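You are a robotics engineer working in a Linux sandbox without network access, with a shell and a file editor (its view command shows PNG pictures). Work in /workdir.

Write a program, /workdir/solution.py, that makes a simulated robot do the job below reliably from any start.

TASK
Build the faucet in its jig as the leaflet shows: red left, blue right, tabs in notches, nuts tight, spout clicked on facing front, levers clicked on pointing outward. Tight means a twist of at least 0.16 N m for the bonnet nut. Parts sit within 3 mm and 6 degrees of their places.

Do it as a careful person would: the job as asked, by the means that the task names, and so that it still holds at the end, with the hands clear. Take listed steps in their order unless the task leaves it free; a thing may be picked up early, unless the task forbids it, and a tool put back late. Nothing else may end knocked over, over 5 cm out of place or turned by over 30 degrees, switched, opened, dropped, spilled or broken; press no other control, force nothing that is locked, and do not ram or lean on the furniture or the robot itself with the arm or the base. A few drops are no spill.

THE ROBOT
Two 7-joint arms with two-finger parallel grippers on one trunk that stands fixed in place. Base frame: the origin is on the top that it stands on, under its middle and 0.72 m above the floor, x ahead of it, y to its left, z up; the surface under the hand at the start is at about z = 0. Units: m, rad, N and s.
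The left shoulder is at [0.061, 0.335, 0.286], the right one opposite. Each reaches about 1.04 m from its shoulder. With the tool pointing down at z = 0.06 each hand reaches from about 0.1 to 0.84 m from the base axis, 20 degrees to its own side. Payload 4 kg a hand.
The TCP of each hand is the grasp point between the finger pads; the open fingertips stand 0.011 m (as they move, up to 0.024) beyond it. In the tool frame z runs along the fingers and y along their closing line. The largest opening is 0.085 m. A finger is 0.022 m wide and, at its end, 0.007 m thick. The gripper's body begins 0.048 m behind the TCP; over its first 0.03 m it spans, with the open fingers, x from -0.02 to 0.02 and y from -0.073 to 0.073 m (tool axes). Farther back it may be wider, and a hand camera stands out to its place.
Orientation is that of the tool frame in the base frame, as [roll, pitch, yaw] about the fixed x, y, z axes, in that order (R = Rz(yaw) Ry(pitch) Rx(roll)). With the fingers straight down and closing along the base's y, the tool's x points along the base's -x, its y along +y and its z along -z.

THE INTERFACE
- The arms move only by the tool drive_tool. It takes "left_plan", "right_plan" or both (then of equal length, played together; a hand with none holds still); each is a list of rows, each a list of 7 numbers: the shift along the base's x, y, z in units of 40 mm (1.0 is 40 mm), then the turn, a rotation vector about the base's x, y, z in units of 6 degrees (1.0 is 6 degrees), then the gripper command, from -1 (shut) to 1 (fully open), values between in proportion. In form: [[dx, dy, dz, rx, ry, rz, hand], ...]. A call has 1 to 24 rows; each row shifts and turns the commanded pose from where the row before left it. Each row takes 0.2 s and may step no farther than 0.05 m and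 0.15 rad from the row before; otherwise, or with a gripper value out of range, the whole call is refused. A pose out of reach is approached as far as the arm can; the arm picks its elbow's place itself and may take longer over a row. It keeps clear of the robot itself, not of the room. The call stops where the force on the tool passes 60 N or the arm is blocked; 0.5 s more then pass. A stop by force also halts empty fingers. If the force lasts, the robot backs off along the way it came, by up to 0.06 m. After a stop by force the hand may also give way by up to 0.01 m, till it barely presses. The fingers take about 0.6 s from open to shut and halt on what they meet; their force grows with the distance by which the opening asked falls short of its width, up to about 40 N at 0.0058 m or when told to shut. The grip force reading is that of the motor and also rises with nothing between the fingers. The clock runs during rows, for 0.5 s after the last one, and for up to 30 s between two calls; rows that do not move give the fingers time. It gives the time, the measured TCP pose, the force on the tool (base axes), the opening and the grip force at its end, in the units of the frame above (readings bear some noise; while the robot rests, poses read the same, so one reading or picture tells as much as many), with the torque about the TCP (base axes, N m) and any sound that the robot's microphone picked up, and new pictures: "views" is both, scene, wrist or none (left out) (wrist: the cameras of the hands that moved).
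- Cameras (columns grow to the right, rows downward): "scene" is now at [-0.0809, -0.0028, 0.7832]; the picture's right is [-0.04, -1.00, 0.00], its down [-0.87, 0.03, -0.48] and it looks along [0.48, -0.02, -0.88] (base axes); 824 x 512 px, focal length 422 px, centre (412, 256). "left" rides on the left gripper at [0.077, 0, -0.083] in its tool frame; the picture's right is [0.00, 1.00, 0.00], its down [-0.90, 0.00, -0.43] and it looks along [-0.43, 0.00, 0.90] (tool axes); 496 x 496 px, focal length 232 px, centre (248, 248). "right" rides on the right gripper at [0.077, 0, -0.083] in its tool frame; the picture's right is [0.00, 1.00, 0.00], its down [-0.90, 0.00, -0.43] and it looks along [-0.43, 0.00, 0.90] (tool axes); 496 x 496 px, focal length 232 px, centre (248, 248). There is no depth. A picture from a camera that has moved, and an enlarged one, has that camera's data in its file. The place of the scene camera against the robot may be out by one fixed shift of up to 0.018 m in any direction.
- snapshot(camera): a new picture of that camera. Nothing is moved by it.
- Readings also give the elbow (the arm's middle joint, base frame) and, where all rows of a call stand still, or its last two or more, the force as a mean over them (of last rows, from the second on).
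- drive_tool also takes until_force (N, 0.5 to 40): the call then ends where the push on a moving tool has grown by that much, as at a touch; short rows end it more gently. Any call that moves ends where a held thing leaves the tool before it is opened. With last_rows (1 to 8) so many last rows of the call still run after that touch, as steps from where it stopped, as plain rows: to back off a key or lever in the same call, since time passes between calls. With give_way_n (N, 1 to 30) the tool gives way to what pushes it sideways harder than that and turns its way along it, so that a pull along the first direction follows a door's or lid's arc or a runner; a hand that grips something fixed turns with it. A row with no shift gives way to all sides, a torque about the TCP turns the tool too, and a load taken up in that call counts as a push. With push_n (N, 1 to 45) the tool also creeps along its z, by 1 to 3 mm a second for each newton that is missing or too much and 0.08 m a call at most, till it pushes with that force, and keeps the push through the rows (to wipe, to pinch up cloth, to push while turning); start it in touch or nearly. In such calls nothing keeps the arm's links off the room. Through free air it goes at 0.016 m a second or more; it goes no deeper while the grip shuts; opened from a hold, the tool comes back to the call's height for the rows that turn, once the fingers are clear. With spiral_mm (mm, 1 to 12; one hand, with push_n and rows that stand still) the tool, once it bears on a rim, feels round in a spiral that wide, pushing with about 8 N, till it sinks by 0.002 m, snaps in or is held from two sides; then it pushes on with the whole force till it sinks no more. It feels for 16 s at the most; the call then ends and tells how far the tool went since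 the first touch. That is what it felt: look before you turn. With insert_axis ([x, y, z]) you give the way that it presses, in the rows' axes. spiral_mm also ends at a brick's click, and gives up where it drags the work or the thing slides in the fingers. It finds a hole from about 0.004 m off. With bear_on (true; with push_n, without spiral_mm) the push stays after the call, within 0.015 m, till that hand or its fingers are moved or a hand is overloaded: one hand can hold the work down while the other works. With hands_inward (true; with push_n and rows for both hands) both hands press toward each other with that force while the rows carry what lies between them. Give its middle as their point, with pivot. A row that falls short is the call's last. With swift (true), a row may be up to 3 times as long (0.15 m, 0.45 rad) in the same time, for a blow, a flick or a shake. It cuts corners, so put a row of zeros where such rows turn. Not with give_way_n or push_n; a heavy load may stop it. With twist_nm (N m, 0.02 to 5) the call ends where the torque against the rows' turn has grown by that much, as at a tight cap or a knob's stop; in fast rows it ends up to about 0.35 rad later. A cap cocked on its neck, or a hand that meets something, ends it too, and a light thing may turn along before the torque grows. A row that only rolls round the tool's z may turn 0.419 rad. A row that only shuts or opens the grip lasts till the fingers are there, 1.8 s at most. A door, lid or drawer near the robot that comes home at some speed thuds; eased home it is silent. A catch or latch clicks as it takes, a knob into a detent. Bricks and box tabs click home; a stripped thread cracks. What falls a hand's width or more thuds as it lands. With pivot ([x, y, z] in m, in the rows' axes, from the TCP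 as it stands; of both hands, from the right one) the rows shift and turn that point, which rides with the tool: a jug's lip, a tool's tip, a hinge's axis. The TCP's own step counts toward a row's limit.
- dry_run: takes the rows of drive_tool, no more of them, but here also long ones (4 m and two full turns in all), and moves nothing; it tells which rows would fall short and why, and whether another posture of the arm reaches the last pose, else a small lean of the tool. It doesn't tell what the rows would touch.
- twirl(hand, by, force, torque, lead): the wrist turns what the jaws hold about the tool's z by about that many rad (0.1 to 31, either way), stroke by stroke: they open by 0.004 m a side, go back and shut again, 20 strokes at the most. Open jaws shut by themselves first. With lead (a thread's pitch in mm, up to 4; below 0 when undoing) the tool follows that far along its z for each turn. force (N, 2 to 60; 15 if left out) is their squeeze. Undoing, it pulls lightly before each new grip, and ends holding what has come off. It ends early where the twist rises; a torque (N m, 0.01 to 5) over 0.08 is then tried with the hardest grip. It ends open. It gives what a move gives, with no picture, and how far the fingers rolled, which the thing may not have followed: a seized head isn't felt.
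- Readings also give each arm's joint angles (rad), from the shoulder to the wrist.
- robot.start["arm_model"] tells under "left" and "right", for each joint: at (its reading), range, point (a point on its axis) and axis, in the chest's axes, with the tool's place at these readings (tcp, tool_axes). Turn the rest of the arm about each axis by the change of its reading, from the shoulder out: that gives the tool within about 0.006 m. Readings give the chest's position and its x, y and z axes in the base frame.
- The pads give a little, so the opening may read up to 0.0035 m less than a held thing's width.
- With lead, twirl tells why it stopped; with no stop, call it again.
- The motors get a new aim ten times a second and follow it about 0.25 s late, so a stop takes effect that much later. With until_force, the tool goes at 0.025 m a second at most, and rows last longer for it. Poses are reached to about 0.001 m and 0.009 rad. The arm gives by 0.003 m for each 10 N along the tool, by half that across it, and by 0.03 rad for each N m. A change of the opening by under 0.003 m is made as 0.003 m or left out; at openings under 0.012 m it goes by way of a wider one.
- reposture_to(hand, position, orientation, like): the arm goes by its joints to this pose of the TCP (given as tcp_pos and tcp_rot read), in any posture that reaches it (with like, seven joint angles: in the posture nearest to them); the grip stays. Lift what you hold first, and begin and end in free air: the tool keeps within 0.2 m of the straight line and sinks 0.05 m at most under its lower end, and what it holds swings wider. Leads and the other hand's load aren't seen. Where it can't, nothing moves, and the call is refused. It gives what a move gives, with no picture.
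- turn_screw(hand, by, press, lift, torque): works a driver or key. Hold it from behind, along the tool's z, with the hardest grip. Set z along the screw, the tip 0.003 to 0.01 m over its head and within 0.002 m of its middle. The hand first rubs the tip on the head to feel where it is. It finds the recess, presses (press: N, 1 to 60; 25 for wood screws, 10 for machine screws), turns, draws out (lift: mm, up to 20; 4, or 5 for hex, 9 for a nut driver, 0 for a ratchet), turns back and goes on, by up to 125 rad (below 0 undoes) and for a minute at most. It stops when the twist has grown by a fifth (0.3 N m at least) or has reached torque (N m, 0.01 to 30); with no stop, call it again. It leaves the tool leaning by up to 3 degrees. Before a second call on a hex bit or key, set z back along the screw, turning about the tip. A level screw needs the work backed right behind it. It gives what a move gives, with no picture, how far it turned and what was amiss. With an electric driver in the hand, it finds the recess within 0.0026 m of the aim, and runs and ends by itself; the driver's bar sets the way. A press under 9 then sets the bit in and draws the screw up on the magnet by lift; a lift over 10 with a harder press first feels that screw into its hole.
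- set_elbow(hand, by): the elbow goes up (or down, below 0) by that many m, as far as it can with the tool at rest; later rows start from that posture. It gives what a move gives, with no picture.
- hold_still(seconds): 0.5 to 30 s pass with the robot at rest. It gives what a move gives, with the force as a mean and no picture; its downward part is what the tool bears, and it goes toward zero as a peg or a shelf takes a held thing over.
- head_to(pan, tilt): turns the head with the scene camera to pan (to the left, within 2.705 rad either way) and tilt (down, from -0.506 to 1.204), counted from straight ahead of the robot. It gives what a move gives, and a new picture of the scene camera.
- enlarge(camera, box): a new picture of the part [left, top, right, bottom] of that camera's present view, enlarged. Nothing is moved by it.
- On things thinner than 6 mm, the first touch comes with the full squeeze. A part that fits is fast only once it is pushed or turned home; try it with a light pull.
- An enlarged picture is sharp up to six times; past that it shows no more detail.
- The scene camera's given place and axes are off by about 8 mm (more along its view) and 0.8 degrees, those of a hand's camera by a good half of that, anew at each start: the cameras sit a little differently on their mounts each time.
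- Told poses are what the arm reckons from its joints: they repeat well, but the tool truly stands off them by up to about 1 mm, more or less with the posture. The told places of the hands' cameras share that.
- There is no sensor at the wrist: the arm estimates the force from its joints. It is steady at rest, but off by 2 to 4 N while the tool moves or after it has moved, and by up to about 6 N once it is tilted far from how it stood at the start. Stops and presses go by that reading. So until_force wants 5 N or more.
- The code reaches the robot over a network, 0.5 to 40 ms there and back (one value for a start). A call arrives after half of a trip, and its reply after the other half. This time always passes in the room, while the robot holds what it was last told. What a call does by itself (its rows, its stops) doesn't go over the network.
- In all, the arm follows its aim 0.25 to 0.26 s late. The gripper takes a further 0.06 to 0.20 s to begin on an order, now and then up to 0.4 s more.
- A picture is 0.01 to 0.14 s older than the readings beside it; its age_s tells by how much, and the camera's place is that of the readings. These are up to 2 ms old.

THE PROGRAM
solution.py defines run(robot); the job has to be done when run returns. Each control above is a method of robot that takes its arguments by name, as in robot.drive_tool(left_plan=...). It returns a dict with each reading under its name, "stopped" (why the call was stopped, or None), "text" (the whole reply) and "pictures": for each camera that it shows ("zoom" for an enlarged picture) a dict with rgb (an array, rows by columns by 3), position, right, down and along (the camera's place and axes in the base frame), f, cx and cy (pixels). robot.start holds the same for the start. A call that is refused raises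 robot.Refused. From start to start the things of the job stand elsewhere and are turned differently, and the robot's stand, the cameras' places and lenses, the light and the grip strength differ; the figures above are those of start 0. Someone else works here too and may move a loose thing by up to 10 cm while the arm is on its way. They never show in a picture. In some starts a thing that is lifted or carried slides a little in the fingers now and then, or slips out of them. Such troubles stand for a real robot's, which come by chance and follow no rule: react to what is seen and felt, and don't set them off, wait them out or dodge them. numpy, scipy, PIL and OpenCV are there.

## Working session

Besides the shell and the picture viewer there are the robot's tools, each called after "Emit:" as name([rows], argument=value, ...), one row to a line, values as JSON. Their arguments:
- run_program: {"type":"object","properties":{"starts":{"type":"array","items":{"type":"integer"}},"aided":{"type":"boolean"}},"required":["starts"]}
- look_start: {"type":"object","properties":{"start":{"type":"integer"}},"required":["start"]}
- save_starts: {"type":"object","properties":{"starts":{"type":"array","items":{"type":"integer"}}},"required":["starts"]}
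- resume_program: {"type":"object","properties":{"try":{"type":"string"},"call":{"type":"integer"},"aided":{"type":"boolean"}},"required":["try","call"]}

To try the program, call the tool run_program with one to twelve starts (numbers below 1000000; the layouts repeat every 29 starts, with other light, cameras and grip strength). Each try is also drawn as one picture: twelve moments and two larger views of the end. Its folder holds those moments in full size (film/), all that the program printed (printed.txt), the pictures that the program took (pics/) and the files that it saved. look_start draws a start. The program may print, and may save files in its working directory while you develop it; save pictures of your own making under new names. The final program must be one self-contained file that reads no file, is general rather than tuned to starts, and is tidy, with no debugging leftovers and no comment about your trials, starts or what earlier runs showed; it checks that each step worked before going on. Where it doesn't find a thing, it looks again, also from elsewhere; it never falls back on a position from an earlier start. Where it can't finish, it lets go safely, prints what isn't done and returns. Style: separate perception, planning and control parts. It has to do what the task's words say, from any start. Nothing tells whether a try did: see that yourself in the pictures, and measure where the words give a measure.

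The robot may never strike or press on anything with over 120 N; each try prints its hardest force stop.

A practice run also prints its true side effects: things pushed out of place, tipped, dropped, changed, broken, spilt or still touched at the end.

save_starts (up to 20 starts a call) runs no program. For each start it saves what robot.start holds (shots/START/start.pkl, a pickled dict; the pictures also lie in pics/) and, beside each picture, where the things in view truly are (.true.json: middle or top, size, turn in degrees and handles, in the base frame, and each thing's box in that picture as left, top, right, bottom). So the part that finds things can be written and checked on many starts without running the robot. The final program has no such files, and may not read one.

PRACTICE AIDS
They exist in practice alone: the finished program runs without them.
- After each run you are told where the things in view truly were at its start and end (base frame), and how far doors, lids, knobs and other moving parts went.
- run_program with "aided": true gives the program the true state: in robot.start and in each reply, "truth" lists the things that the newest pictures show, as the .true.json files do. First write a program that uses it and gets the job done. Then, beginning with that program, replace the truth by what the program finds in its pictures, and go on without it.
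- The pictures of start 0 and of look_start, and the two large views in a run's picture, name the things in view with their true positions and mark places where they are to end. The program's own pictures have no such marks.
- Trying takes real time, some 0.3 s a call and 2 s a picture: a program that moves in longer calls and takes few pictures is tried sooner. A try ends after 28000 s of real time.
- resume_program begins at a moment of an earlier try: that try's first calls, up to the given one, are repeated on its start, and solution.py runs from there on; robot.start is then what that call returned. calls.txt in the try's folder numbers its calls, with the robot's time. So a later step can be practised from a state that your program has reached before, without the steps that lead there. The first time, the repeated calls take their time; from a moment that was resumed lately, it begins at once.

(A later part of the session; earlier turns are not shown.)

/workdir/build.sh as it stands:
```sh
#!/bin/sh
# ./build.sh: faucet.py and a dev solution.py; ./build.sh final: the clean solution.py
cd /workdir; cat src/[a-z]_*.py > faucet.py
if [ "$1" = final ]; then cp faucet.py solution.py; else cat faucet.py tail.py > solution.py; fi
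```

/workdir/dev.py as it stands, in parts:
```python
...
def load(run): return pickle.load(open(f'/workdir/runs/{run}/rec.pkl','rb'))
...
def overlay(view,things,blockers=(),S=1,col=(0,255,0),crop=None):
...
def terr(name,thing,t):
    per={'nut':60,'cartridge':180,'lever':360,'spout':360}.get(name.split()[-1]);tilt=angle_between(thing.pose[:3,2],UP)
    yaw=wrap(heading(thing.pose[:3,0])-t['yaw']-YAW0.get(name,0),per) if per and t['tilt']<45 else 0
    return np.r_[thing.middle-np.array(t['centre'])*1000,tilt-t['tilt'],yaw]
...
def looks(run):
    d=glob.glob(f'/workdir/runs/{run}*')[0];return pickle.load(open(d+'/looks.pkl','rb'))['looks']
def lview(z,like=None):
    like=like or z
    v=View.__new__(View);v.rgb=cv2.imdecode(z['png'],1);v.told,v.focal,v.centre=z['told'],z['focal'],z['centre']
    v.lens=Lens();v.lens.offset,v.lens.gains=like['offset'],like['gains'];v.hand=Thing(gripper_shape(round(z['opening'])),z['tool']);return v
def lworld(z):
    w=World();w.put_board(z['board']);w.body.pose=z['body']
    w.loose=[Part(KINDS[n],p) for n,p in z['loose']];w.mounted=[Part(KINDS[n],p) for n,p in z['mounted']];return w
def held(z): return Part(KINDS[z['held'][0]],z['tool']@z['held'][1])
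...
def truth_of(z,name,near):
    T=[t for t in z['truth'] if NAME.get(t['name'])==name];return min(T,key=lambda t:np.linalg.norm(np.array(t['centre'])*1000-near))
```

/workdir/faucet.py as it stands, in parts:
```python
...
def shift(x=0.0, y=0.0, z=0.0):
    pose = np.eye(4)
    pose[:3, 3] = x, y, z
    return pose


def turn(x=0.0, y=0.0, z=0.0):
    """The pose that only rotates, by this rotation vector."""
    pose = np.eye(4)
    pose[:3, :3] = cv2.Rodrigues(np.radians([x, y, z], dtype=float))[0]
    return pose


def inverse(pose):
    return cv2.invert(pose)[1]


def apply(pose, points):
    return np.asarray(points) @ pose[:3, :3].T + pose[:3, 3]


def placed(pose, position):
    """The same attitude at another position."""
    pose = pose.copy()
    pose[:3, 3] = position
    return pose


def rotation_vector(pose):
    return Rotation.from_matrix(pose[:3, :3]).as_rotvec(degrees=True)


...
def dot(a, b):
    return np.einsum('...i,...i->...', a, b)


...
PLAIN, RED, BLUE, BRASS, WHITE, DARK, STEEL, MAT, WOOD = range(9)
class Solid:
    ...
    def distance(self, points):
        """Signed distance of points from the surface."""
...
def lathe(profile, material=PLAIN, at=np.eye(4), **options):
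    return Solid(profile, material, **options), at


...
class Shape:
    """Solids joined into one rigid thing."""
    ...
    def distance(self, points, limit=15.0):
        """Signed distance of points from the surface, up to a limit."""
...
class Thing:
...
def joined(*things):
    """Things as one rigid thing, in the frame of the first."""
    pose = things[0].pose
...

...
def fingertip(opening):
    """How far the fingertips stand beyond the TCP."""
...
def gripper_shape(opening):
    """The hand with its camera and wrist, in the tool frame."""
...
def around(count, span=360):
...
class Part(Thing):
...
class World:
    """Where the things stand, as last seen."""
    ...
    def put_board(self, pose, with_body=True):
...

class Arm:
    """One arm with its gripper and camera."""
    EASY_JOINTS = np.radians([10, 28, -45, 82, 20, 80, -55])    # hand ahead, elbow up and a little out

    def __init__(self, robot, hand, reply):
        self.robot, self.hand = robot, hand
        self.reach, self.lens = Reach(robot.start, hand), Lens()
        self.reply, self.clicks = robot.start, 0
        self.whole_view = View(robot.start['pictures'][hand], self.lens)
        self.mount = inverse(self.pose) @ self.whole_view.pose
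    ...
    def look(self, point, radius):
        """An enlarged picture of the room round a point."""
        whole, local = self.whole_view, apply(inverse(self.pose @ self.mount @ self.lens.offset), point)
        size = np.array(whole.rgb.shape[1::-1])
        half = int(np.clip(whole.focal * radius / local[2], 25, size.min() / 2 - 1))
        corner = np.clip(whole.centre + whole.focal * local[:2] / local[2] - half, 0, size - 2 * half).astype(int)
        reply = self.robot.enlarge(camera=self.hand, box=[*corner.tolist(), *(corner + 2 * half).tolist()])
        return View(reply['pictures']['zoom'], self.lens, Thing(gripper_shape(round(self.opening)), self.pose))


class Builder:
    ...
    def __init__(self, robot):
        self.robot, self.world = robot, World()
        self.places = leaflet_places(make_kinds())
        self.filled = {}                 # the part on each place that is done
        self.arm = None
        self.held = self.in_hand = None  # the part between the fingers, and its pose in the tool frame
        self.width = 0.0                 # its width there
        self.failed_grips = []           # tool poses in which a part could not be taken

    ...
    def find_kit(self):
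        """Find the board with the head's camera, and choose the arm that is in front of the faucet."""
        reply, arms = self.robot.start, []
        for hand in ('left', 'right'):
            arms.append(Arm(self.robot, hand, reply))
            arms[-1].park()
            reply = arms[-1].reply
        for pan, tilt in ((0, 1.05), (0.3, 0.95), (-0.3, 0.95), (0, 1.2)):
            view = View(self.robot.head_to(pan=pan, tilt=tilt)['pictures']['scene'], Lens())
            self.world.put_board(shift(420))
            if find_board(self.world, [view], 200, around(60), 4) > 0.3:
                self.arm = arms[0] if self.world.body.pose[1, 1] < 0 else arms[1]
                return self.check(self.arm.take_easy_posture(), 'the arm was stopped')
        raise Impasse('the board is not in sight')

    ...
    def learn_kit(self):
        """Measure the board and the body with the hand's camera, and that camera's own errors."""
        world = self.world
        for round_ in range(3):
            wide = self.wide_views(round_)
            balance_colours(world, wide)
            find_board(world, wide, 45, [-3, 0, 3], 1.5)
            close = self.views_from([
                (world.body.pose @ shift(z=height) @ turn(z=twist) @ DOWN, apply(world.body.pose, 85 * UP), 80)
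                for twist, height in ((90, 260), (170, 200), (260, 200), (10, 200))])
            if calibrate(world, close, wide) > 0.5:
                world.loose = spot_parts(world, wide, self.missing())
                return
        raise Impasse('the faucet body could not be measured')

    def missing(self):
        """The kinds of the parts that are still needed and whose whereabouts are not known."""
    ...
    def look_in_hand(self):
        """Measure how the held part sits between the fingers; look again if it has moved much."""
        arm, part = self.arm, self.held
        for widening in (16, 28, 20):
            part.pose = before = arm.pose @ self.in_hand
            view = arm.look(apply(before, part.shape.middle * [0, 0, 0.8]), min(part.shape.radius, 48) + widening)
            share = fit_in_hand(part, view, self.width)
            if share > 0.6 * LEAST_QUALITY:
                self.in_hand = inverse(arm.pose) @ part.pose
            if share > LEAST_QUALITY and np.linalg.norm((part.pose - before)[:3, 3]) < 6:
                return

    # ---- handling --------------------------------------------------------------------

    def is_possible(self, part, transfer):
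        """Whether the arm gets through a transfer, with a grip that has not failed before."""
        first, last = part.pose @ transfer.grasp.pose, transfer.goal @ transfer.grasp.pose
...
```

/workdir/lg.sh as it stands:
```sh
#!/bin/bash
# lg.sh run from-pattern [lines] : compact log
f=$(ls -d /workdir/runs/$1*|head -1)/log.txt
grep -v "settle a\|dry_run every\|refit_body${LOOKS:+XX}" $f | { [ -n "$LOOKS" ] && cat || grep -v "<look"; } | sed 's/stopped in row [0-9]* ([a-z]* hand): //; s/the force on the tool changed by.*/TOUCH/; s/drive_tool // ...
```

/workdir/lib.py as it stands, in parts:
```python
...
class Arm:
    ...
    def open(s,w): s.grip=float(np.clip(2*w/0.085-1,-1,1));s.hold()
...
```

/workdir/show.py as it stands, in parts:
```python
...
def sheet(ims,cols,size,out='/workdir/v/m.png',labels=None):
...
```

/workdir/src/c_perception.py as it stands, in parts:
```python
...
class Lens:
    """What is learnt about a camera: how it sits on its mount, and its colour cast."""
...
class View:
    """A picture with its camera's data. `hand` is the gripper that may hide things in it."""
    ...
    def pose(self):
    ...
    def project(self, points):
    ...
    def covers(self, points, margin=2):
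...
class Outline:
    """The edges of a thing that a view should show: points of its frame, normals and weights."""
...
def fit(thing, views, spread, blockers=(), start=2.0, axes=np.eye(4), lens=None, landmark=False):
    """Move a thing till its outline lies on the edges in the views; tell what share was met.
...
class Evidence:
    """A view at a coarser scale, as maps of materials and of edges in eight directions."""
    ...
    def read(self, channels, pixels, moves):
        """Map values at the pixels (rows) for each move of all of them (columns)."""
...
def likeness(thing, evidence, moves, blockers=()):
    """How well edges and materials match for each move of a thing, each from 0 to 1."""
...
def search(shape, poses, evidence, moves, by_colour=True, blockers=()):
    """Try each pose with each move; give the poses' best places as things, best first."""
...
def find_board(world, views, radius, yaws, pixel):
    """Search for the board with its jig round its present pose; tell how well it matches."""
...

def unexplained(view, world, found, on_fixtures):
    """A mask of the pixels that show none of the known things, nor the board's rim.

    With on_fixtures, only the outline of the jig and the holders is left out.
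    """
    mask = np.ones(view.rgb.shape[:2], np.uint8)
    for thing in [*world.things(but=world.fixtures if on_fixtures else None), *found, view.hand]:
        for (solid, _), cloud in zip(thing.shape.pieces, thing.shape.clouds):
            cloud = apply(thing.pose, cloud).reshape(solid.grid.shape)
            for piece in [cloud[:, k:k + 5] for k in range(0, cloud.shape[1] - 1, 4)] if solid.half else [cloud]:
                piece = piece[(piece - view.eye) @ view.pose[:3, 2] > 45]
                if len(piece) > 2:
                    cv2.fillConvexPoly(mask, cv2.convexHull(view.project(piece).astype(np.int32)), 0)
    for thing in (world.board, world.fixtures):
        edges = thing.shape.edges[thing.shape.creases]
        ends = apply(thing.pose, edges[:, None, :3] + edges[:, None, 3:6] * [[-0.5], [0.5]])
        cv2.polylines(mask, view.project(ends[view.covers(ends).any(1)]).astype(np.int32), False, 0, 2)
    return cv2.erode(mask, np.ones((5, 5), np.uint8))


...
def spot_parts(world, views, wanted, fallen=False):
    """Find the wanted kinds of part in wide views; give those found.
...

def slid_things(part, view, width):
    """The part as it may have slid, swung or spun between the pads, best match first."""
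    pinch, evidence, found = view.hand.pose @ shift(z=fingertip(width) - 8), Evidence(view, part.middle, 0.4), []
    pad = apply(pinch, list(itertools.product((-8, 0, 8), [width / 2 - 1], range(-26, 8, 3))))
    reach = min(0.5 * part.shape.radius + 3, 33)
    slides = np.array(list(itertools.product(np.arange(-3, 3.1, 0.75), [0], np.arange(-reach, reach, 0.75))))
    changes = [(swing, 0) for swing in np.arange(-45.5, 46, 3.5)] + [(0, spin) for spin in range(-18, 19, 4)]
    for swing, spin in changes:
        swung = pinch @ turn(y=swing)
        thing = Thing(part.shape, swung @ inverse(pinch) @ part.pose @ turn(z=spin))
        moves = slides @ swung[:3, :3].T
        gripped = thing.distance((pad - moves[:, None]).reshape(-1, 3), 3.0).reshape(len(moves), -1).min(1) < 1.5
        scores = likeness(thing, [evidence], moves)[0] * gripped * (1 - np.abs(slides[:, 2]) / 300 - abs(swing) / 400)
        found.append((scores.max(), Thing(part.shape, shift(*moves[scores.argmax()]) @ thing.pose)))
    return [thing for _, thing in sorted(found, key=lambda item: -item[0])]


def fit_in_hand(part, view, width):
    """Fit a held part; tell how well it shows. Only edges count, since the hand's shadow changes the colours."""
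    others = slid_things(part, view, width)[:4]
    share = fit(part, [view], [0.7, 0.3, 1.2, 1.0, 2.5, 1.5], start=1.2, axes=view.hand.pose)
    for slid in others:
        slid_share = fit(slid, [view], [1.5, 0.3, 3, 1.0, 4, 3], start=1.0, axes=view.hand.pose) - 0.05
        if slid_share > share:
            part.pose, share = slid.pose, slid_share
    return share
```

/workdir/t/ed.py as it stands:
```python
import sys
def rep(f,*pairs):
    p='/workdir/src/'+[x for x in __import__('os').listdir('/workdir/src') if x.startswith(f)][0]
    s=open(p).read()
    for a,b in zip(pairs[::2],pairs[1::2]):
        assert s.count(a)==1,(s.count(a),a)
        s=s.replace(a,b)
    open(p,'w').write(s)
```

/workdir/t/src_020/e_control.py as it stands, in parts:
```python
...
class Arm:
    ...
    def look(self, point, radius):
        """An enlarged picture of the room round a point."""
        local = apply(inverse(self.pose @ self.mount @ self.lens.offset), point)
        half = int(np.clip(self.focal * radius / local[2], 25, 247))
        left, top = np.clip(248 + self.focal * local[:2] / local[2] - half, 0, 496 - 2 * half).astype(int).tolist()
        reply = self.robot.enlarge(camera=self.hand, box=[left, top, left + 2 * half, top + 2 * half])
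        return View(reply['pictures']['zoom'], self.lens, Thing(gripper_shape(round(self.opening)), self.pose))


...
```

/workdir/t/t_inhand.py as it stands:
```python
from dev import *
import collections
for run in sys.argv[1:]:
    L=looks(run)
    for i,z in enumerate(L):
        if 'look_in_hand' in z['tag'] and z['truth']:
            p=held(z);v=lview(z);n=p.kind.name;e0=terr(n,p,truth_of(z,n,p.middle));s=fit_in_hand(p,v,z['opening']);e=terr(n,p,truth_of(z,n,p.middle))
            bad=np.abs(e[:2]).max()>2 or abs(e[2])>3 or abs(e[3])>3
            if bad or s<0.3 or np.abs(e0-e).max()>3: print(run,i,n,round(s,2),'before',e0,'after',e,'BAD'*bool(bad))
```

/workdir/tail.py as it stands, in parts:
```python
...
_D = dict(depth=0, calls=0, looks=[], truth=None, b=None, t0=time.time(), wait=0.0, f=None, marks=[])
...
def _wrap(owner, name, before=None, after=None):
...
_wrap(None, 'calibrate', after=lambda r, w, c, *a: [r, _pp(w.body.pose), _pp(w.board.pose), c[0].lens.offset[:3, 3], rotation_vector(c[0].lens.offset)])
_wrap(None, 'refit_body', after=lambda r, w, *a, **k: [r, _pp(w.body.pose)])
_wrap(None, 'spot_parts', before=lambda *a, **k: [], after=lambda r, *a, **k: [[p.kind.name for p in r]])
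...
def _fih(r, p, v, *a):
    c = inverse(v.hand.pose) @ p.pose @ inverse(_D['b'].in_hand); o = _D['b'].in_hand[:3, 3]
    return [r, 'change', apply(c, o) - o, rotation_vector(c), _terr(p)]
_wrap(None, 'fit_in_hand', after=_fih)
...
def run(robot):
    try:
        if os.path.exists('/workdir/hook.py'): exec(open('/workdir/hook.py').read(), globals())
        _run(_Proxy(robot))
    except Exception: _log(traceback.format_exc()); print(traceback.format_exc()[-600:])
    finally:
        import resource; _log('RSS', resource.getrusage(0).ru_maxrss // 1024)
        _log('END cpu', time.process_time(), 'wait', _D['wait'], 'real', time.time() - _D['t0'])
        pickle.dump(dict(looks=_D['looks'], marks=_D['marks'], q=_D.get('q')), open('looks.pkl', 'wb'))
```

```bash
cd /workdir; export OPENBLAS_NUM_THREADS=1 PYTHONPATH=$PYTHONPATH:/workdir; cat > t/e9.py <<'E'
from ed import rep
import re
s=open('../src/c_perception.py').read()
i=s.index('def slid_things');j=s.index('def fit_in_hand')
s=s[:i]+'''def slid_things(part, view, width):
    """The part as it may have slid, swung or spun between the pads, best match first."""
    pinch, evidence, found = view.hand.pose @ shift(z=fingertip(width) - 8), Evidence(view, part.middle, 0.4), []
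    pad = apply(pinch, list(itertools.product((-8, 0, 8), [width / 2 - 1], range(-26, 8, 3))))
    moves = np.array(list(itertools.product(np.arange(-4.5, 4.6, 0.75), [0], np.arange(-4.5, 4.6, 0.75))))
    changes = [(swing, 0) for swing in np.arange(-42, 43, 3.5)] + [(0, spin) for spin in range(-18, 19, 4)]
    for (swing, spin), slide in itertools.product(changes, range(-27, 28, 9)):
        swung = pinch @ turn(y=swing) @ shift(z=slide)
        thing = Thing(part.shape, swung @ inverse(pinch) @ part.pose @ turn(z=spin))
        if thing.distance(pad).min() < 3:
            scores = likeness(thing, [evidence], moves @ swung[:3, :3].T)[0]
            thing.pose = shift(*swung[:3, :3] @ moves[scores.argmax()]) @ thing.pose
            shown = Outline(thing, view, count=60).weights.sum()
            found.append(((scores.max() - 0.15) * shown * (1 - abs(slide) / 300 - abs(swing) / 400), thing))
    return [thing for _, thing in sorted(found, key=lambda item: -item[0])]


'''+s[j:]
open('../src/c_perception.py','w').write(s)
E
cd t; python e9.py; cd ..; ./build.sh; python t/b.py;  time python t/t_inhand.py 026_start{13,18}
```

```text
in tool [  4.31   1.9  116.35] [ 0.38  0.   91.34]
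like truth [0.4] [(array([0.34]), array([ 1., -7.,  1.])), (array([0.34]), array([ 3., -4., -2.])), (array([0.3]), array([ 2., -4., -2.])), (array([0.31]), array([-10.,  -7.,  25.])), (array([0.37]), array([-0.,  8., 11.])), (array([0.39]), array([-1.,  3., 11.])), (array([0.32]), array([-8., -5., 22.])), (array([0.35]), array([-2., -2.,  0.]))]
77 0.4219704941659499 [-0.15  0.71 -2.96  0.67  0.88]
in tool [31.21 -0.85 80.64] [-0.44 -0.   91.18]
like truth [0.23] [(array([0.46]), array([ 2., -3., -2.])), (array([0.43]), array([ 3., -4., -6.])), (array([0.45]), array([ 2., -6., -9.])), (array([0.46]), array([ -5., -17.,   1.])), (array([0.36]), array([  4.,  -5., -13.])), (array([0.36]), array([  1.,   2., -13.])), (array([0.43]), array([ 0.,  6., -6.])), (array([0.34]), array([ -4., -20.,  -6.]))]
83 0.3951985423237831 [-0.03 -0.32 -2.    0.49 -1.37]
in tool [32.38  0.52 59.46] [-0.44 -0.   91.18]
like truth [0.38] [(array([0.31]), array([ -8., -36.,  -8.])), (array([0.35]), array([ -9., -34.,  -4.])), (array([0.31]), array([  8., -20., -32.])), (array([0.37]), array([-11., -31.,   6.])), (array([0.37]), array([-10., -31.,   3.])), (array([0.32]), array([ -9., -41., -11.])), (array([0.36]), array([-10., -34., -11.])), (array([0.35]), array([ -9., -38.,  -8.]))]
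84 0.3173862207125512 [-0.05 -0.61 -0.12  0.81 -0.93]
in tool [33.06 -0.05 57.42] [-0.44 -0.   91.18]
like truth [0.26] [(array([0.31]), array([ -1., -15., -17.])), (array([0.31]), array([  4., -10., -24.])), (array([0.35]), array([  5.,  -6., -20.])), (array([0.27]), array([ -0., -18., -13.])), (array([0.34]), array([  4.,  32., -34.])), (array([0.34]), array([-13., -31.,   8.])), (array([0.26]), array([ -1., -21., -17.])), (array([0.35]), array([  2., -10.,   4.]))]
88 0.39677627525027676 [-0.01 -0.58 -3.15  1.53 -0.59]
026_start13 77 spout 0.39 before [ 1.97  0.63 27.38 -2.38 -1.27] after [ 3.72  1.16 -2.5   1.79 -4.34] BAD
026_start13 78 spout 0.55 before [ 0.23  1.77  0.06 -3.97 -0.38] after [ 0.2   0.4  -2.   -0.38  0.17] 
026_start18 52 collar 0.83 before [-2.16  1.05  0.34 -5.77  0.  ] after [-0.69 -0.13  0.32 -1.87  0.  ] 
026_start18 83 spout 0.35 before [ -0.8    5.53  17.08 -26.82  -0.01] after [-0.79 -0.08 -2.18  0.19 -0.25] 
026_start18 84 spout 0.31 before [ -0.14   3.08   2.8  -31.61   0.33] after [  0.21 -11.14 -34.8   -7.59  -0.85] BAD
026_start18 85 spout 0.32 before [ -0.52   3.48   2.2  -31.69   0.5 ] after [ -0.27 -10.56 -33.5   -4.01   0.31] BAD
026_start18 86 spout 0.36 before [ -0.34   2.54   2.32 -31.36   0.5 ] after [ -0.14 -12.92 -24.94  -7.24   0.19] BAD
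026_start18 87 spout 0.39 before [ -0.96   2.75   1.44 -31.59   0.5 ] after [ -0.57 -12.79 -26.32 -10.12   0.13] BAD
026_start18 88 spout 0.19 before [ -0.79   2.8    3.05 -34.03   0.59] after [ -0.88   2.46 -10.23 -28.32   0.1 ] BAD
real	0m31.339s
user	0m30.541s
sys	0m0.147s
```

```bash
cd /workdir; cat > hook.py <<'E'
def _run(robot):
    out = []
    r = robot.snapshot(camera='scene'); out.append(r)
    v = View(r['pictures']['scene'], Lens())
    p = np.array(r['left_tcp_pos']) * 1000 - [0, 0, 60]
    u = v.project(p); h = int(v.focal * 130 / np.linalg.norm(p - v.eye))
    out.append(robot.enlarge(camera='scene', box=[int(u[0]) - h, int(u[1]) - h, int(u[0]) + h, int(u[1]) + h]))
    out.append(robot.enlarge(camera='left', box=[100, 100, 396, 396]))
    pickle.dump(out, open('head.pkl', 'wb'))
E
./build.sh; sed -n 544,553p runs/026_start18/calls.txt | cut -c1-150; sed -n 484,486p runs/026_start13/calls.txt | cut -c1-150; ls runs/026_start18/pics | head
```

```text
544 920.9 s set_elbow
545 921.8 s drive_tool
546 921.8 s enlarge
547 922.7 s drive_tool
548 923.4 s drive_tool
549 924.1 s drive_tool
550 924.8 s drive_tool
551 926.5 s drive_tool
552 926.5 s enlarge
553 927.8 s drive_tool
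484 864.7 s drive_tool
485 864.7 s enlarge
486 865.8 s drive_tool
000_left.json
000_left.png
000_right.json
000_right.png
000_scene.json
000_scene.png
006_scene.json
006_scene.png
014_zoom.json
014_zoom.png
```

Emit:
resume_program(try="026_start18", call=546, aided=true)

```text
start 18: the program ran to its end; ended at 922 s after 1 calls; force stops 0; side effects: fc spout is still touched; picture: runs/028_start18/film.png
truly, at the start (base frame, m): red valve cartridge middle [0.464, 0.002, 0.042], turned 49.0 degrees; packing ring middle [0.63, 0.082, 0.022], turned 180.0 degrees; handle bell middle [0.25, 0.022, 0.035], turned -68.0 degrees; blue valve cartridge middle [0.532, -0.045, 0.042], turned -160.0 degrees; packing ring middle [0.63, 0.017, 0.022], turned -180.0 degrees; handle bell middle [0.182, 0.155, 0.023], turned 42.0 degrees; spout collar middle [0.753, 0.054, 0.018], turned 161.0 degrees; lift rod middle [0.64, -0.053, 0.051], turned -180.0 degrees; bonnet nut middle [0.695, 0.082, 0.02], turned 180.0 degrees; red dot lever middle [0.135, 0.053, 0.024], turned 90.0 degrees; bonnet nut middle [0.695, 0.012, 0.02], turned 180.0 degrees; blue dot lever middle [0.195, 0.053, 0.024], turned -90.0 degrees; gooseneck spout middle [0.415, -0.058, 0.082], turned -90.0 degrees; leaflet middle [0.505, -0.266, 0.133], turned -177.0 degrees; faucet body middle [0.42, 0.062, 0.06], turned 180.0 degrees; faucet parts board middle [0.42, -0.008, 0.036], turned 180.0 degrees
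truly, at the end (base frame, m): red valve cartridge middle [0.472, 0.062, 0.094], turned 179.0 degrees; packing ring middle [0.471, 0.062, 0.092], turned -165.0 degrees; handle bell middle [0.471, 0.061, 0.087], turned -36.0 degrees; blue valve cartridge middle [0.37, 0.061, 0.094], turned -180.0 degrees; packing ring middle [0.37, 0.06, 0.092], turned -97.0 degrees; handle bell middle [0.369, 0.06, 0.087], turned 53.0 degrees; spout collar middle [0.421, 0.061, 0.075], turned 83.0 degrees; bonnet nut middle [0.471, 0.062, 0.089], turned 47.0 degrees; red dot lever middle [0.135, 0.053, 0.024], turned 90.0 degrees; bonnet nut middle [0.369, 0.061, 0.089], turned 32.0 degrees; blue dot lever middle [0.195, 0.053, 0.024], turned -90.0 degrees; gooseneck spout middle [0.421, 0.102, 0.168], turned 180.0 degrees; faucet body middle [0.42, 0.062, 0.06], turned -179.0 degrees; faucet parts board middle [0.42, -0.008, 0.036], turned -180.0 degrees; leaflet middle [0.505, -0.266, 0.133], turned -177.0 degrees
Traceback (most recent call last):
  File "solution.py", line 2384, in run
    _run(_Proxy(robot))
    ~~~~^^^^^^^^^^^^^^^
  File "<string>", line 5, in _run
KeyError: 'left_tcp_pos'
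```

```bash
cd /workdir; sed -i "s/    p = np.array(r\['left_tcp_pos'\])/    r = robot.hold_still(seconds=0.5); out.append(r)\n    p = np.array(r['left_tcp_pos'])/" hook.py; cat hook.py; ./build.sh
```

```text
def _run(robot):
    out = []
    r = robot.snapshot(camera='scene'); out.append(r)
    v = View(r['pictures']['scene'], Lens())
    r = robot.hold_still(seconds=0.5); out.append(r)
    p = np.array(r['left_tcp_pos']) * 1000 - [0, 0, 60]
    u = v.project(p); h = int(v.focal * 130 / np.linalg.norm(p - v.eye))
    out.append(robot.enlarge(camera='scene', box=[int(u[0]) - h, int(u[1]) - h, int(u[0]) + h, int(u[1]) + h]))
    out.append(robot.enlarge(camera='left', box=[100, 100, 396, 396]))
    pickle.dump(out, open('head.pkl', 'wb'))
```

Emit:
resume_program(try="026_start18", call=546, aided=true)

```text
start 18: the program ran to its end; ended at 923 s after 4 calls; force stops 0; side effects: fc spout is still touched; picture: runs/029_start18/film.png
truly, at the start (base frame, m): red valve cartridge middle [0.464, 0.002, 0.042], turned 49.0 degrees; packing ring middle [0.63, 0.082, 0.022], turned 180.0 degrees; handle bell middle [0.25, 0.022, 0.035], turned -68.0 degrees; blue valve cartridge middle [0.532, -0.045, 0.042], turned -160.0 degrees; packing ring middle [0.63, 0.017, 0.022], turned -180.0 degrees; handle bell middle [0.182, 0.155, 0.023], turned 42.0 degrees; spout collar middle [0.753, 0.054, 0.018], turned 161.0 degrees; lift rod middle [0.64, -0.053, 0.051], turned -180.0 degrees; bonnet nut middle [0.695, 0.082, 0.02], turned 180.0 degrees; red dot lever middle [0.135, 0.053, 0.024], turned 90.0 degrees; bonnet nut middle [0.695, 0.012, 0.02], turned 180.0 degrees; blue dot lever middle [0.195, 0.053, 0.024], turned -90.0 degrees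; gooseneck spout middle [0.415, -0.058, 0.082], turned -90.0 degrees; leaflet middle [0.505, -0.266, 0.133], turned -177.0 degrees; faucet body middle [0.42, 0.062, 0.06], turned 180.0 degrees; faucet parts board middle [0.42, -0.008, 0.036], turned 180.0 degrees
truly, at the end (base frame, m): red valve cartridge middle [0.472, 0.062, 0.094], turned 179.0 degrees; handle bell middle [0.471, 0.061, 0.087], turned -36.0 degrees; blue valve cartridge middle [0.37, 0.061, 0.094], turned -180.0 degrees; handle bell middle [0.369, 0.06, 0.087], turned 53.0 degrees; spout collar middle [0.421, 0.061, 0.075], turned 83.0 degrees; bonnet nut middle [0.471, 0.062, 0.089], turned 47.0 degrees; red dot lever middle [0.135, 0.053, 0.024], turned 90.0 degrees; bonnet nut middle [0.369, 0.061, 0.089], turned 32.0 degrees; blue dot lever middle [0.195, 0.053, 0.024], turned -90.0 degrees; gooseneck spout middle [0.421, 0.102, 0.168], turned 180.0 degrees; faucet body middle [0.42, 0.062, 0.06], turned -179.0 degrees; faucet parts board middle [0.42, -0.008, 0.036], turned -180.0 degrees; leaflet middle [0.505, -0.266, 0.133], turned -177.0 degrees
```

```bash
cd /workdir; export OPENBLAS_NUM_THREADS=1 PYTHONPATH=$PYTHONPATH:/workdir; cat > t/b.py <<'E'
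from dev import *
o=pickle.load(open('runs/029_start18/head.pkl','rb'))
ims=[o[0]['pictures']['scene']['rgb'],o[2]['pictures']['zoom']['rgb'],o[3]['pictures']['zoom']['rgb']];print([i.shape for i in ims])
sheet(ims,3,600)
E
python t/b.py
```

```text
[(512, 824, 3), (512, 824, 3), (496, 496, 3)]
```

View /workdir/v/m.png

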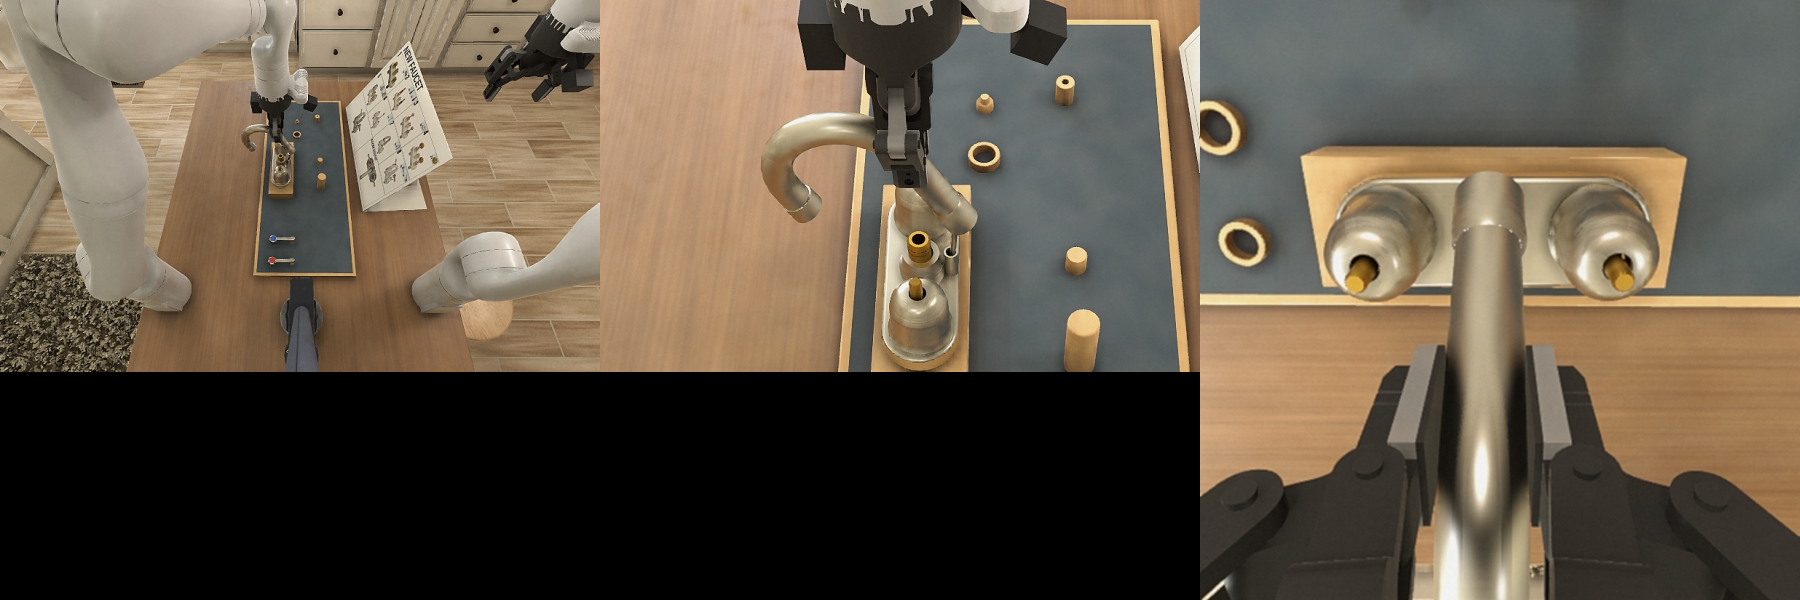

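```bash
cd /workdir; export OPENBLAS_NUM_THREADS=1 PYTHONPATH=$PYTHONPATH:/workdir; cat > t/b.py <<'E'
from dev import *
import json
def pic(path):
    j=json.load(open(path+'.json'));j['rgb']=cv2.imread(path+'.png')[...,::-1].copy();return j
print(open('runs/026_start18/pics/006_scene.json').read()[:600])
o=pickle.load(open('runs/029_start18/head.pkl','rb'))
L=looks('026_start18');z=L[83]
v=View(pic('runs/026_start18/pics/006_scene'),Lens())
w=World();w.put_board(shift(420));print(find_board(w,[v],200,around(60),4));seen=w.board.pose
w=lworld(L[12]);print(seen[:3,3],w.board.pose[:3,3])
v.lens.offset=inverse(v.told)@w.board.pose@inverse(seen)@v.told
kit=joined(w.board,w.fixtures,w.body)
for st in (6,3):
    print(fit(kit,[v],[.01]*6,start=st,lens=v.lens),v.lens.offset[:3,3],rotation_vector(v.lens.offset))
w=lworld(z);hv=View(o[2]['pictures']['zoom'],v.lens,lview(z).hand)
fa=joined(w.body,*w.mounted);p0=fa.pose;print(fit(fa,[hv],[2,2,.1,.1,.1,.1],start=2),fa.pose[:3,3]-p0[:3,3])
p=held(z);t=truth_of(z,'spout',p.middle)
P=turn(z=t['yaw']-90)@turn(y=t['tilt']);q=Part(p.kind,placed(P,np.array(t['centre'])*1000-apply(P,p.shape.middle)))
a=overlay(hv,[q,joined(w.body,*w.mounted)],col=(255,0,0))
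print(fit(q,[hv],[1.5,.3,3,1,4,3],start=2,axes=hv.hand.pose),terr('spout',q,t))
b=overlay(hv,[q])
print(fit(q,[hv,lview(z)],[1.5,.3,3,1,4,3],start=1,axes=hv.hand.pose),terr('spout',q,t))
sheet([overlay(v,[kit]),a,b],2,824)
E
python t/b.py
```

```text
{"position": [-0.0794, -0.0001, 0.7844], "right": [-0.0009, -1.0, 0.0], "down": [-0.8678, 0.0008, -0.497], "along": [0.497, -0.0005, -0.8678], "f": 403.2, "cx": 412.0, "cy": 256.0, "age_s": 0.113}
0.5856754503942494
[405.78 -15.15  -0.  ] [419.08  -7.41  -0.  ]
0.700601851483634 [ -4.95   0.19 -12.24] [ 0.5  -0.16 -0.08]
0.6977308883635557 [ -4.51   0.59 -12.5 ] [ 0.53 -0.19 -0.05]
0.509095193424597 [0.24 0.82 0.01]
0.5636772902041868 [-0.06  0.1  -1.88  0.23 -1.01]
0.5218222192528612 [-0.08 -0.03 -2.04  0.39 -1.22]
```

```bash
cd /workdir; export OPENBLAS_NUM_THREADS=1 PYTHONPATH=$PYTHONPATH:/workdir; rm hook.py; cat > t/e9.py <<'E'
from ed import rep
s=open('../src/c_perception.py').read()
i=s.index('def slid_things')
s=s[:i]+'''def slid_things(part, views, width):
    """The part as it may have slid, swung or spun between the pads, best match first."""
    pinch, found = views[0].hand.pose @ shift(z=fingertip(width) - 8), []
    evidence = [Evidence(view, part.middle, max(0.4, part.shape.radius / 90)) for view in views]
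    pad = apply(pinch, list(itertools.product((-8, 0, 8), [width / 2 - 1], range(-26, 8, 3))))
    steps = np.array(list(itertools.product(np.arange(-3, 3.1, 0.75), [0], np.arange(-6, 6.1, 0.75))))
    changes = [(swing, 0) for swing in np.arange(-45.5, 46, 3.5)] + [(0, spin) for spin in range(-18, 19, 4)]
    slides = (0, -12, 12, -24, 24) if len(views) > 1 else (0, 10)
    for (swing, spin), slide in itertools.product(changes, slides):
        swung = pinch @ turn(y=swing) @ shift(z=slide)
        thing = Thing(part.shape, swung @ inverse(pinch) @ part.pose @ turn(z=spin))
        if thing.distance(pad).min() < 5:
            moves = steps @ swung[:3, :3].T
            scores = likeness(thing, evidence, moves)[0] * (1 - abs(slide) / 300 - abs(swing) / 400)
            found.append((scores.max(), Thing(part.shape, shift(*moves[scores.argmax()]) @ thing.pose)))
    return [thing for _, thing in sorted(found, key=lambda item: -item[0])]


def fit_in_hand(part, views, width):
    """Fit a held part; tell how well it shows. Only edges count, as the hand's shadow changes the colours."""
    tool, others = views[0].hand.pose, slid_things(part, views, width)[:4]
    share = fit(part, views, [0.7, 0.3, 1.2, 1.0, 2.5, 1.5], start=1.2, axes=tool)
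    for slid in others:
        slid_share = fit(slid, views, [1.5, 0.3, 3, 1.0, 4, 3], start=1.2, axes=tool) - 0.05
        if slid_share > share:
            part.pose, share = slid.pose, slid_share
    return share
'''
open('../src/c_perception.py','w').write(s)
rep('c','''def unexplained(''','''def align_lens(world, view, seeming):
    """Fit a camera's offset on its mount to the measured board, which seemed to have another pose."""
    view.lens.offset = inverse(view.told) @ world.board.pose @ inverse(seeming) @ view.told
    for start in (6, 3):
        fit(joined(world.board, world.fixtures, world.body), [view], [0.01] * 6, start=start, lens=view.lens)


def unexplained(''')
rep('e','''class Arm:
''','''def enlarged(robot, camera, whole, local, radius):
    """An enlarged picture of the room round a point, which is given in the camera's frame."""
    size = np.array(whole.rgb.shape[1::-1])
    half = int(np.clip(whole.focal * radius / local[2], 25, size.min() / 2 - 1))
    corner = np.clip(whole.centre + whole.focal * local[:2] / local[2] - half, 0, size - 2 * half).astype(int)
    box_ = [*corner.tolist(), *(corner + 2 * half).tolist()]
    return robot.enlarge(camera=camera, box=box_)['pictures']['zoom']


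class Arm:
''','''        whole, local = self.whole_view, apply(inverse(self.pose @ self.mount @ self.lens.offset), point)
        size = np.array(whole.rgb.shape[1::-1])
        half = int(np.clip(whole.focal * radius / local[2], 25, size.min() / 2 - 1))
        corner = np.clip(whole.centre + whole.focal * local[:2] / local[2] - half, 0, size - 2 * half).astype(int)
        reply = self.robot.enlarge(camera=self.hand, box=[*corner.tolist(), *(corner + 2 * half).tolist()])
        return View(reply['pictures']['zoom'], self.lens, Thing(gripper_shape(round(self.opening)), self.pose))
''','''        local = apply(inverse(self.pose @ self.mount @ self.lens.offset), point)
        picture = enlarged(self.robot, self.hand, self.whole_view, local, radius)
        return View(picture, self.lens, Thing(gripper_shape(round(self.opening)), self.pose))
''','''        self.arm = None
''','''        self.arm = self.head_view = None
''','''            view = View(self.robot.head_to(pan=pan, tilt=tilt)['pictures']['scene'], Lens())
            self.world.put_board(shift(420))
            if find_board(self.world, [view], 200, around(60), 4) > 0.3:
''','''            self.head_view = View(self.robot.head_to(pan=pan, tilt=tilt)['pictures']['scene'], Lens())
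            self.world.put_board(shift(420))
            if find_board(self.world, [self.head_view], 200, around(60), 4) > 0.3:
''','''        """Measure the board and the body with the hand's camera, and that camera's own errors."""
        world = self.world
''','''        """Measure the board and the body with the hand's camera, and the cameras' own errors."""
        world, seeming = self.world, self.world.board.pose
''','''                world.loose = spot_parts(world, wide, self.missing())
''','''                align_lens(world, self.head_view, seeming)
                world.loose = spot_parts(world, wide, self.missing())
''','''        """Measure how the held part sits between the fingers; look again if it has moved much."""
        arm, part = self.arm, self.held
        for widening in (16, 28, 20):
            part.pose = before = arm.pose @ self.in_hand
            view = arm.look(apply(before, part.shape.middle * [0, 0, 0.8]), min(part.shape.radius, 48) + widening)
            share = fit_in_hand(part, view, self.width)
''','''        """Measure how the held part sits between the fingers; look again if it has moved much.

        The hand's camera sees a long part end on, so the head's camera helps with it.
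        """
        arm, part, head = self.arm, self.held, self.head_view
        for widening in (16, 28, 20):
            part.pose = before = arm.pose @ self.in_hand
            aim = apply(before, part.shape.middle * [0, 0, 0.8])
            views = [arm.look(aim, min(part.shape.radius, 55) + widening)]
            if part.shape.high[2] > (100 if widening == 16 else 70) and head.covers(part.middle, 30):
                local = apply(inverse(head.pose), part.middle)
                picture = enlarged(self.robot, 'scene', head, local, part.shape.radius + 40)
                views.append(View(picture, head.lens, views[0].hand))
            share = fit_in_hand(part, views, self.width)
''')
E
cd t; python e9.py; cd ..; ./build.sh; sed -i 's/fit_in_hand(p,v,/fit_in_hand(p,[v],/' t/t_inhand.py
python - <<'E'
s=open('tail.py').read()
s=s.replace("c = inverse(v.hand.pose) @ p.pose","c = inverse(v[0].hand.pose) @ p.pose").replace("return [r, 'change'","_D.setdefault('head', []).extend((len(_D['looks']) - 1, cv2.imencode('.png', h.rgb)[1], h.told, h.focal, h.centre, h.lens.offset) for h in v[1:])\n    return [len(v), r, 'change'").replace("q=_D.get('q'))","q=_D.get('q'), head=_D.get('head'))")
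s=s.replace("_wrap(None, 'refit_body'","_wrap(None, 'align_lens', after=lambda r, w, v, *a: [v.lens.offset[:3, 3], rotation_vector(v.lens.offset)])\n_wrap(None, 'refit_body'")
open('tail.py','w').write(s)
E
./build.sh
cat >> t/b.py <<'E'
for dz,sw in ((0,0),(25,0),(-25,0),(10,-15),(-20,20),(0,50)):
    p=held(z);pin=hv.hand.pose@shift(z=12);p.pose=pin@turn(y=sw)@shift(z=dz)@inverse(pin)@p.pose;t0=time.time()
    print(dz,sw,fit_in_hand(p,[lview(z),hv],20.8),terr('spout',p,t),time.time()-t0)
E
python t/b.py | tail -6; time python t/t_inhand.py 026_start{13,18,26,32,36,8} 023_start{0,22,24,39,48} | grep -v "spout"
```

```text
0 0 0.4705386739740504 [-0.64 -0.2  -1.46  0.1  -0.9 ] 1.2071375846862793
25 0 0.4695511210178814 [-0.65 -0.22 -1.4   0.09 -0.9 ] 1.250519037246704
-25 0 0.46998135283328984 [-0.65 -0.23 -1.4   0.1  -0.91] 1.2586967945098877
10 -15 0.4689254754036443 [-0.65 -0.24 -1.42  0.08 -0.9 ] 1.258638858795166
-20 20 0.4747145747042703 [-0.63 -0.11 -1.59  0.08 -0.88] 1.2407727241516113
0 50 0.46823431310097335 [-0.67 -0.29 -1.22  0.02 -0.85] 1.3047902584075928
026_start18 52 collar 0.83 before [-2.16  1.05  0.34 -5.77  0.  ] after [-0.69 -0.13  0.32 -1.87  0.  ] 
026_start26 29 ring 0.75 before [ 0.58 -1.48  0.11 -4.88  0.  ] after [ 0.28 -1.23  0.03 -0.13  0.  ] 
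026_start26 92 blue lever 0.64 before [-1.32 -0.62  0.56  0.24  0.12] after [-0.63 -0.52  0.86  4.28 -0.07] BAD
026_start32 92 red lever 0.54 before [ 0.2  -0.99  2.15 -4.63 -0.86] after [ 0.76 -1.11  1.68 -4.22 -1.24] BAD
026_start36 98 red lever 0.55 before [ 0.83 -0.32  0.26 -4.53  0.91] after [-0.14  0.74  1.36 -3.29  1.27] BAD
026_start8 115 red lever 0.53 before [-0.12 -1.78 -0.07 -1.69 -2.62] after [ 2.5  -0.82 -4.5   2.26 -0.56] BAD
023_start0 35 blue cartridge 0.69 before [ 0.66 -0.67  2.34  0.09  0.  ] after [-1.02 -0.84 -1.71  0.88  0.  ] 
023_start24 100 red lever 0.61 before [-0.1  -0.36 -0.66 -0.97 -0.32] after [ 0.44 -0.37  0.55  2.78  0.32] 
023_start39 70 bell 0.78 before [-0.27  0.48  1.2  -4.84  0.  ] after [ 0.38 -0.35  0.58 -0.23  0.  ] 
023_start39 88 red lever 0.65 before [ 1.46  0.18 -0.51  0.21 -0.26] after [0.69 0.23 0.47 4.2  0.17] BAD
real	0m54.509s
user	0m54.165s
sys	0m0.287s
```

```bash
cd /workdir; python - <<'E'
import glob,re,collections
for d in sorted(glob.glob('runs/02[36]_*')):
    cur=None;c=collections.OrderedDict()
    for l in open(d+'/log.txt'):
        m=re.search(r'fill (.*) =====',l)
        if m: cur=m.group(1);c.setdefault(cur,[0,0,0,0])
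        if cur:
            c[cur][0]+='<push_on' in l; c[cur][1]+='SETBACK' in l; c[cur][2]+=' rework' in l;c[cur][3]+=' press' in l
    print(d[5:],{k:v for k,v in c.items() if v[0]>1 or v[1] or v[2] or v[3]>1})
E
LOOKS=1 ./lg.sh "026*start8" "<look 115" 14 | grep -v ELBOW
```

```text
023_start0 {'right cartridge': [1, 3, 0, 0]}
023_start15 {'right bell': [0, 14, 0, 0]}
023_start22 {'left nut': [1, 1, 0, 0], 'right lever': [1, 1, 0, 1]}
023_start24 {'right nut': [1, 1, 0, 0]}
023_start32 {'left lever': [1, 13, 0, 0]}
023_start36 {'left cartridge': [1, 1, 0, 0], 'right nut': [1, 1, 0, 0], 'collar': [0, 14, 0, 0]}
023_start39 {'right bell': [2, 0, 0, 0], 'right lever': [2, 0, 0, 1]}
023_start48 {'right nut': [2, 0, 0, 0]}
026_start13 {'spout': [2, 0, 0, 0]}
026_start15 {}
026_start18 {'right ring': [1, 1, 0, 0], 'lift rod': [2, 0, 1, 0], 'spout': [7, 1, 0, 0]}
026_start26 {'left cartridge': [1, 1, 0, 0], 'left ring': [3, 0, 0, 0]}
026_start29 {}
026_start32 {'collar': [1, 1, 0, 0]}
026_start36 {'left lever': [1, 1, 0, 1]}
026_start8 {'left bell': [1, 2, 0, 0], 'left lever': [2, 0, 0, 1]}
 544 <look 115 [471.3 63. 164.9 0.2 0.2 0.4] 
 544 <fit_in_hand 0.53 change [0.4 0. -0.5] [0.9 0.5 -1.6] ERR[-0.4 -0.9 0.3 -1. -1. ] 
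 547 <hold_at miss [0.4 0.4 0. ] [0.2 -0. -0.2] 
 548 . {'until_force': 6} t 944.7 [472.1 62.6 151.9] F [0.9 0.2 0.8] w 22.7 TOUCH
 548 <push_on at [0.6 10.5 0.1 -0.2] 
 549 <look 116 [472.1 62.6 151.9 1.2 -0.5 -1.4] 
 549 <fit_in_hand 0.34 change [-0.3 0. -0.7] [0.4 0.5 -1.1] ERR[0.1 -0.2 1. -1.5 -0.6] 
 555 <hold_at miss [-0.1 0. -0.4] [-0.2 0.1 -0.1] 
 556 . {'until_force': 6} t 951.1 [470.4 61.9 142.2] F [-1.4 -1.2 0.8] w 22.7 TOUCH
 556 <push_on at [0.8 1.5 0.3 -0.1] 
 556 drive_home
 558 examine
 562 <look 117 [485.1 15.3 209.3 0.3 0.1 30. ] 
 566 <look 118 [436.9 159.5 209.5 0.2 0. 30. ] 
```

```bash
cd /workdir; export OPENBLAS_NUM_THREADS=1 PYTHONPATH=$PYTHONPATH:/workdir; cat > t/t_lever.py <<'E'
from dev import *
D=[]
for run in ['026_start%d'%s for s in (13,26,32,36,8)]+['023_start%d'%s for s in (0,22,24,39,48)]:
    for i,z in enumerate(looks(run)):
        if 'look_in_hand' in z['tag'] and 'lever' in z['held'][0]:
            v=lview(z);v.gradients;D.append((z,v))
print(len(D))
def shape(P,colour):
    L,ang,h,r1,r0,dot_,top,hub,ch=P
    return Shape(lathe([(0,12),(4.5,12),(4.5,0),(hub-1.4,0),(hub,1.5),(hub,top-ch-.4),(9.5,top-.5),(dot_+.05,top-.4,colour),(dot_,top),(0,top)],STEEL,step=1.2),
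        lathe([(0,8),(r0,8),(r0,12),(r1,L-2.7),(4,L),(0,L)],STEEL,shift(0,0,h)@turn(y=ang),step=1.2))
def ev(P,show=False):
    S={c:shape(P,c) for c in (RED,BLUE)};E=[]
    for z,v in D:
        p=held(z);n=p.kind.name;mid=p.shape.middle;q=Thing(S[p.kind.colour],p.pose);s=fit(q,[v],[1.5,.3,3,1,4,3],start=1.2,axes=v.hand.pose)
        p.pose=q.pose;t=truth_of(z,n,p.middle);e=terr(n,p,t)
        pitch=-np.degrees(np.arcsin(q.pose[2,0]))
        E.append([s,dot(e[:3],q.pose[:3,0]),e[2],pitch,t['tilt']])
    E=np.array(E)
    if show: print(E)
    return E
P=np.array([59.2,86.5,15,5.7,3.5,7.6,22.7,11.2,2.3])
E=ev(P,True);print('base',E.mean(0),E.std(0))
for k,d in enumerate([.8,1.5,1,.3,.4,.3,.6,.3,.8]):
    for sg in (1,-1):
        Q=P.copy();Q[k]+=sg*d;E=ev(Q);print(k,Q[k],E.mean(0).round(3)*[100,1,1,1,1],E.std(0))
E
python t/t_lever.py
```

```text
27
[[ 0.59  0.64  0.7  -1.05  0.  ]
 [ 0.63  0.49  0.43 -1.02  1.  ]
 [ 0.63  0.4   1.55 -2.58  0.  ]
 [ 0.63  2.1   2.06 -3.58  0.  ]
 [ 0.55  1.37  2.33  0.34  5.  ]
 [ 0.64  0.64 -0.19 -1.    1.  ]
 [ 0.56 -0.7  -0.19  0.58  0.  ]
 [ 0.56 -1.08  1.95 -1.43 28.  ]
 [ 0.55 -0.49  1.25 -1.98  1.  ]
 [ 0.63  0.55  0.5  -0.45  1.  ]
 [ 0.5   0.33  0.41 -1.1   2.  ]
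 [ 0.49 -0.17 -0.97  2.61  2.  ]
 [ 0.33  0.55  0.59  0.29  2.  ]
 [ 0.65  1.23  0.8  -0.34  0.  ]
 [ 0.56 -0.35 -0.84 -1.91  1.  ]
 [ 0.61  1.22  0.04 -3.11  0.  ]
 [ 0.61  1.29  0.07 -1.94  1.  ]
 [ 0.62  0.67  0.25 -1.23  1.  ]
 [ 0.58  0.77  1.26 -2.66  1.  ]
 [ 0.63 -0.16 -0.64 -0.68  0.  ]
 [ 0.61  1.52  0.58 -2.18  0.  ]
 [ 0.56  1.2   1.13 -1.48  0.  ]
 [ 0.66  0.14  1.16 -2.76  2.  ]
 [ 0.61 -0.33  0.84 -1.49  1.  ]
 [ 0.65  0.26 -1.06 -0.11  1.  ]
 [ 0.66  0.88  0.25 -0.47  0.  ]
 [ 0.65 -0.44  0.01 -1.64  0.  ]]
base [ 0.59  0.46  0.53 -1.2   1.89] [0.07 0.75 0.87 1.28 5.23]
0 60.0 [60.3   0.12  0.55 -2.01  1.89] [0.07 0.71 0.9  1.42 5.23]
0 58.400000000000006 [59.2   0.47  0.52 -1.2   1.89] [0.07 0.74 0.88 1.92 5.23]
1 88.0 [59.8   0.47  0.71 -2.09  1.89] [0.07 0.73 1.09 1.62 5.23]
1 85.0 [58.2   0.38  0.2  -0.62  1.89] [0.06 0.7  0.76 1.31 5.23]
2 16.0 [60.2   0.37  0.29 -0.67  1.89] [0.07 0.72 0.61 1.2  5.23]
2 14.0 [59.    0.56  0.63 -1.76  1.89] [0.07 0.74 1.11 1.83 5.23]
3 6.0 [57.1   0.26 -0.01 -0.45  1.89] [0.05 0.64 0.83 0.99 5.23]
3 5.4 [59.4   0.63  0.78 -1.67  1.89] [0.06 0.74 0.86 1.13 5.23]
4 3.9 [58.7   0.35  0.29 -0.95  1.89] [0.07 0.73 0.87 1.33 5.23]
4 3.1 [58.7   0.55  0.76 -1.5   1.89] [0.07 0.83 0.84 1.22 5.23]
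5 7.8999999999999995 [62.7   0.35  0.14 -1.5   1.89] [0.08 0.74 1.04 2.04 5.23]
5 7.3 [59.    0.6   1.18 -1.33  1.89] [0.07 0.87 0.92 1.54 5.23]
6 23.3 [59.4   0.37 -0.16 -1.21  1.89] [0.07 0.69 1.   1.68 5.23]
6 22.099999999999998 [58.1   0.51  0.91 -0.8   1.89] [0.06 0.77 0.96 1.44 5.23]
7 11.5 [57.7   0.23  0.16 -0.76  1.89] [0.06 0.68 0.86 1.45 5.23]
7 10.899999999999999 [61.4   0.58  1.01 -1.94  1.89] [0.08 1.   1.28 2.47 5.23]
8 3.0999999999999996 [61.    0.43  0.69 -1.38  1.89] [0.07 0.82 1.03 2.05 5.23]
8 1.4999999999999998 [62.4   0.28 -0.06 -0.17  1.89] [0.06 0.71 0.88 1.02 5.23]
```

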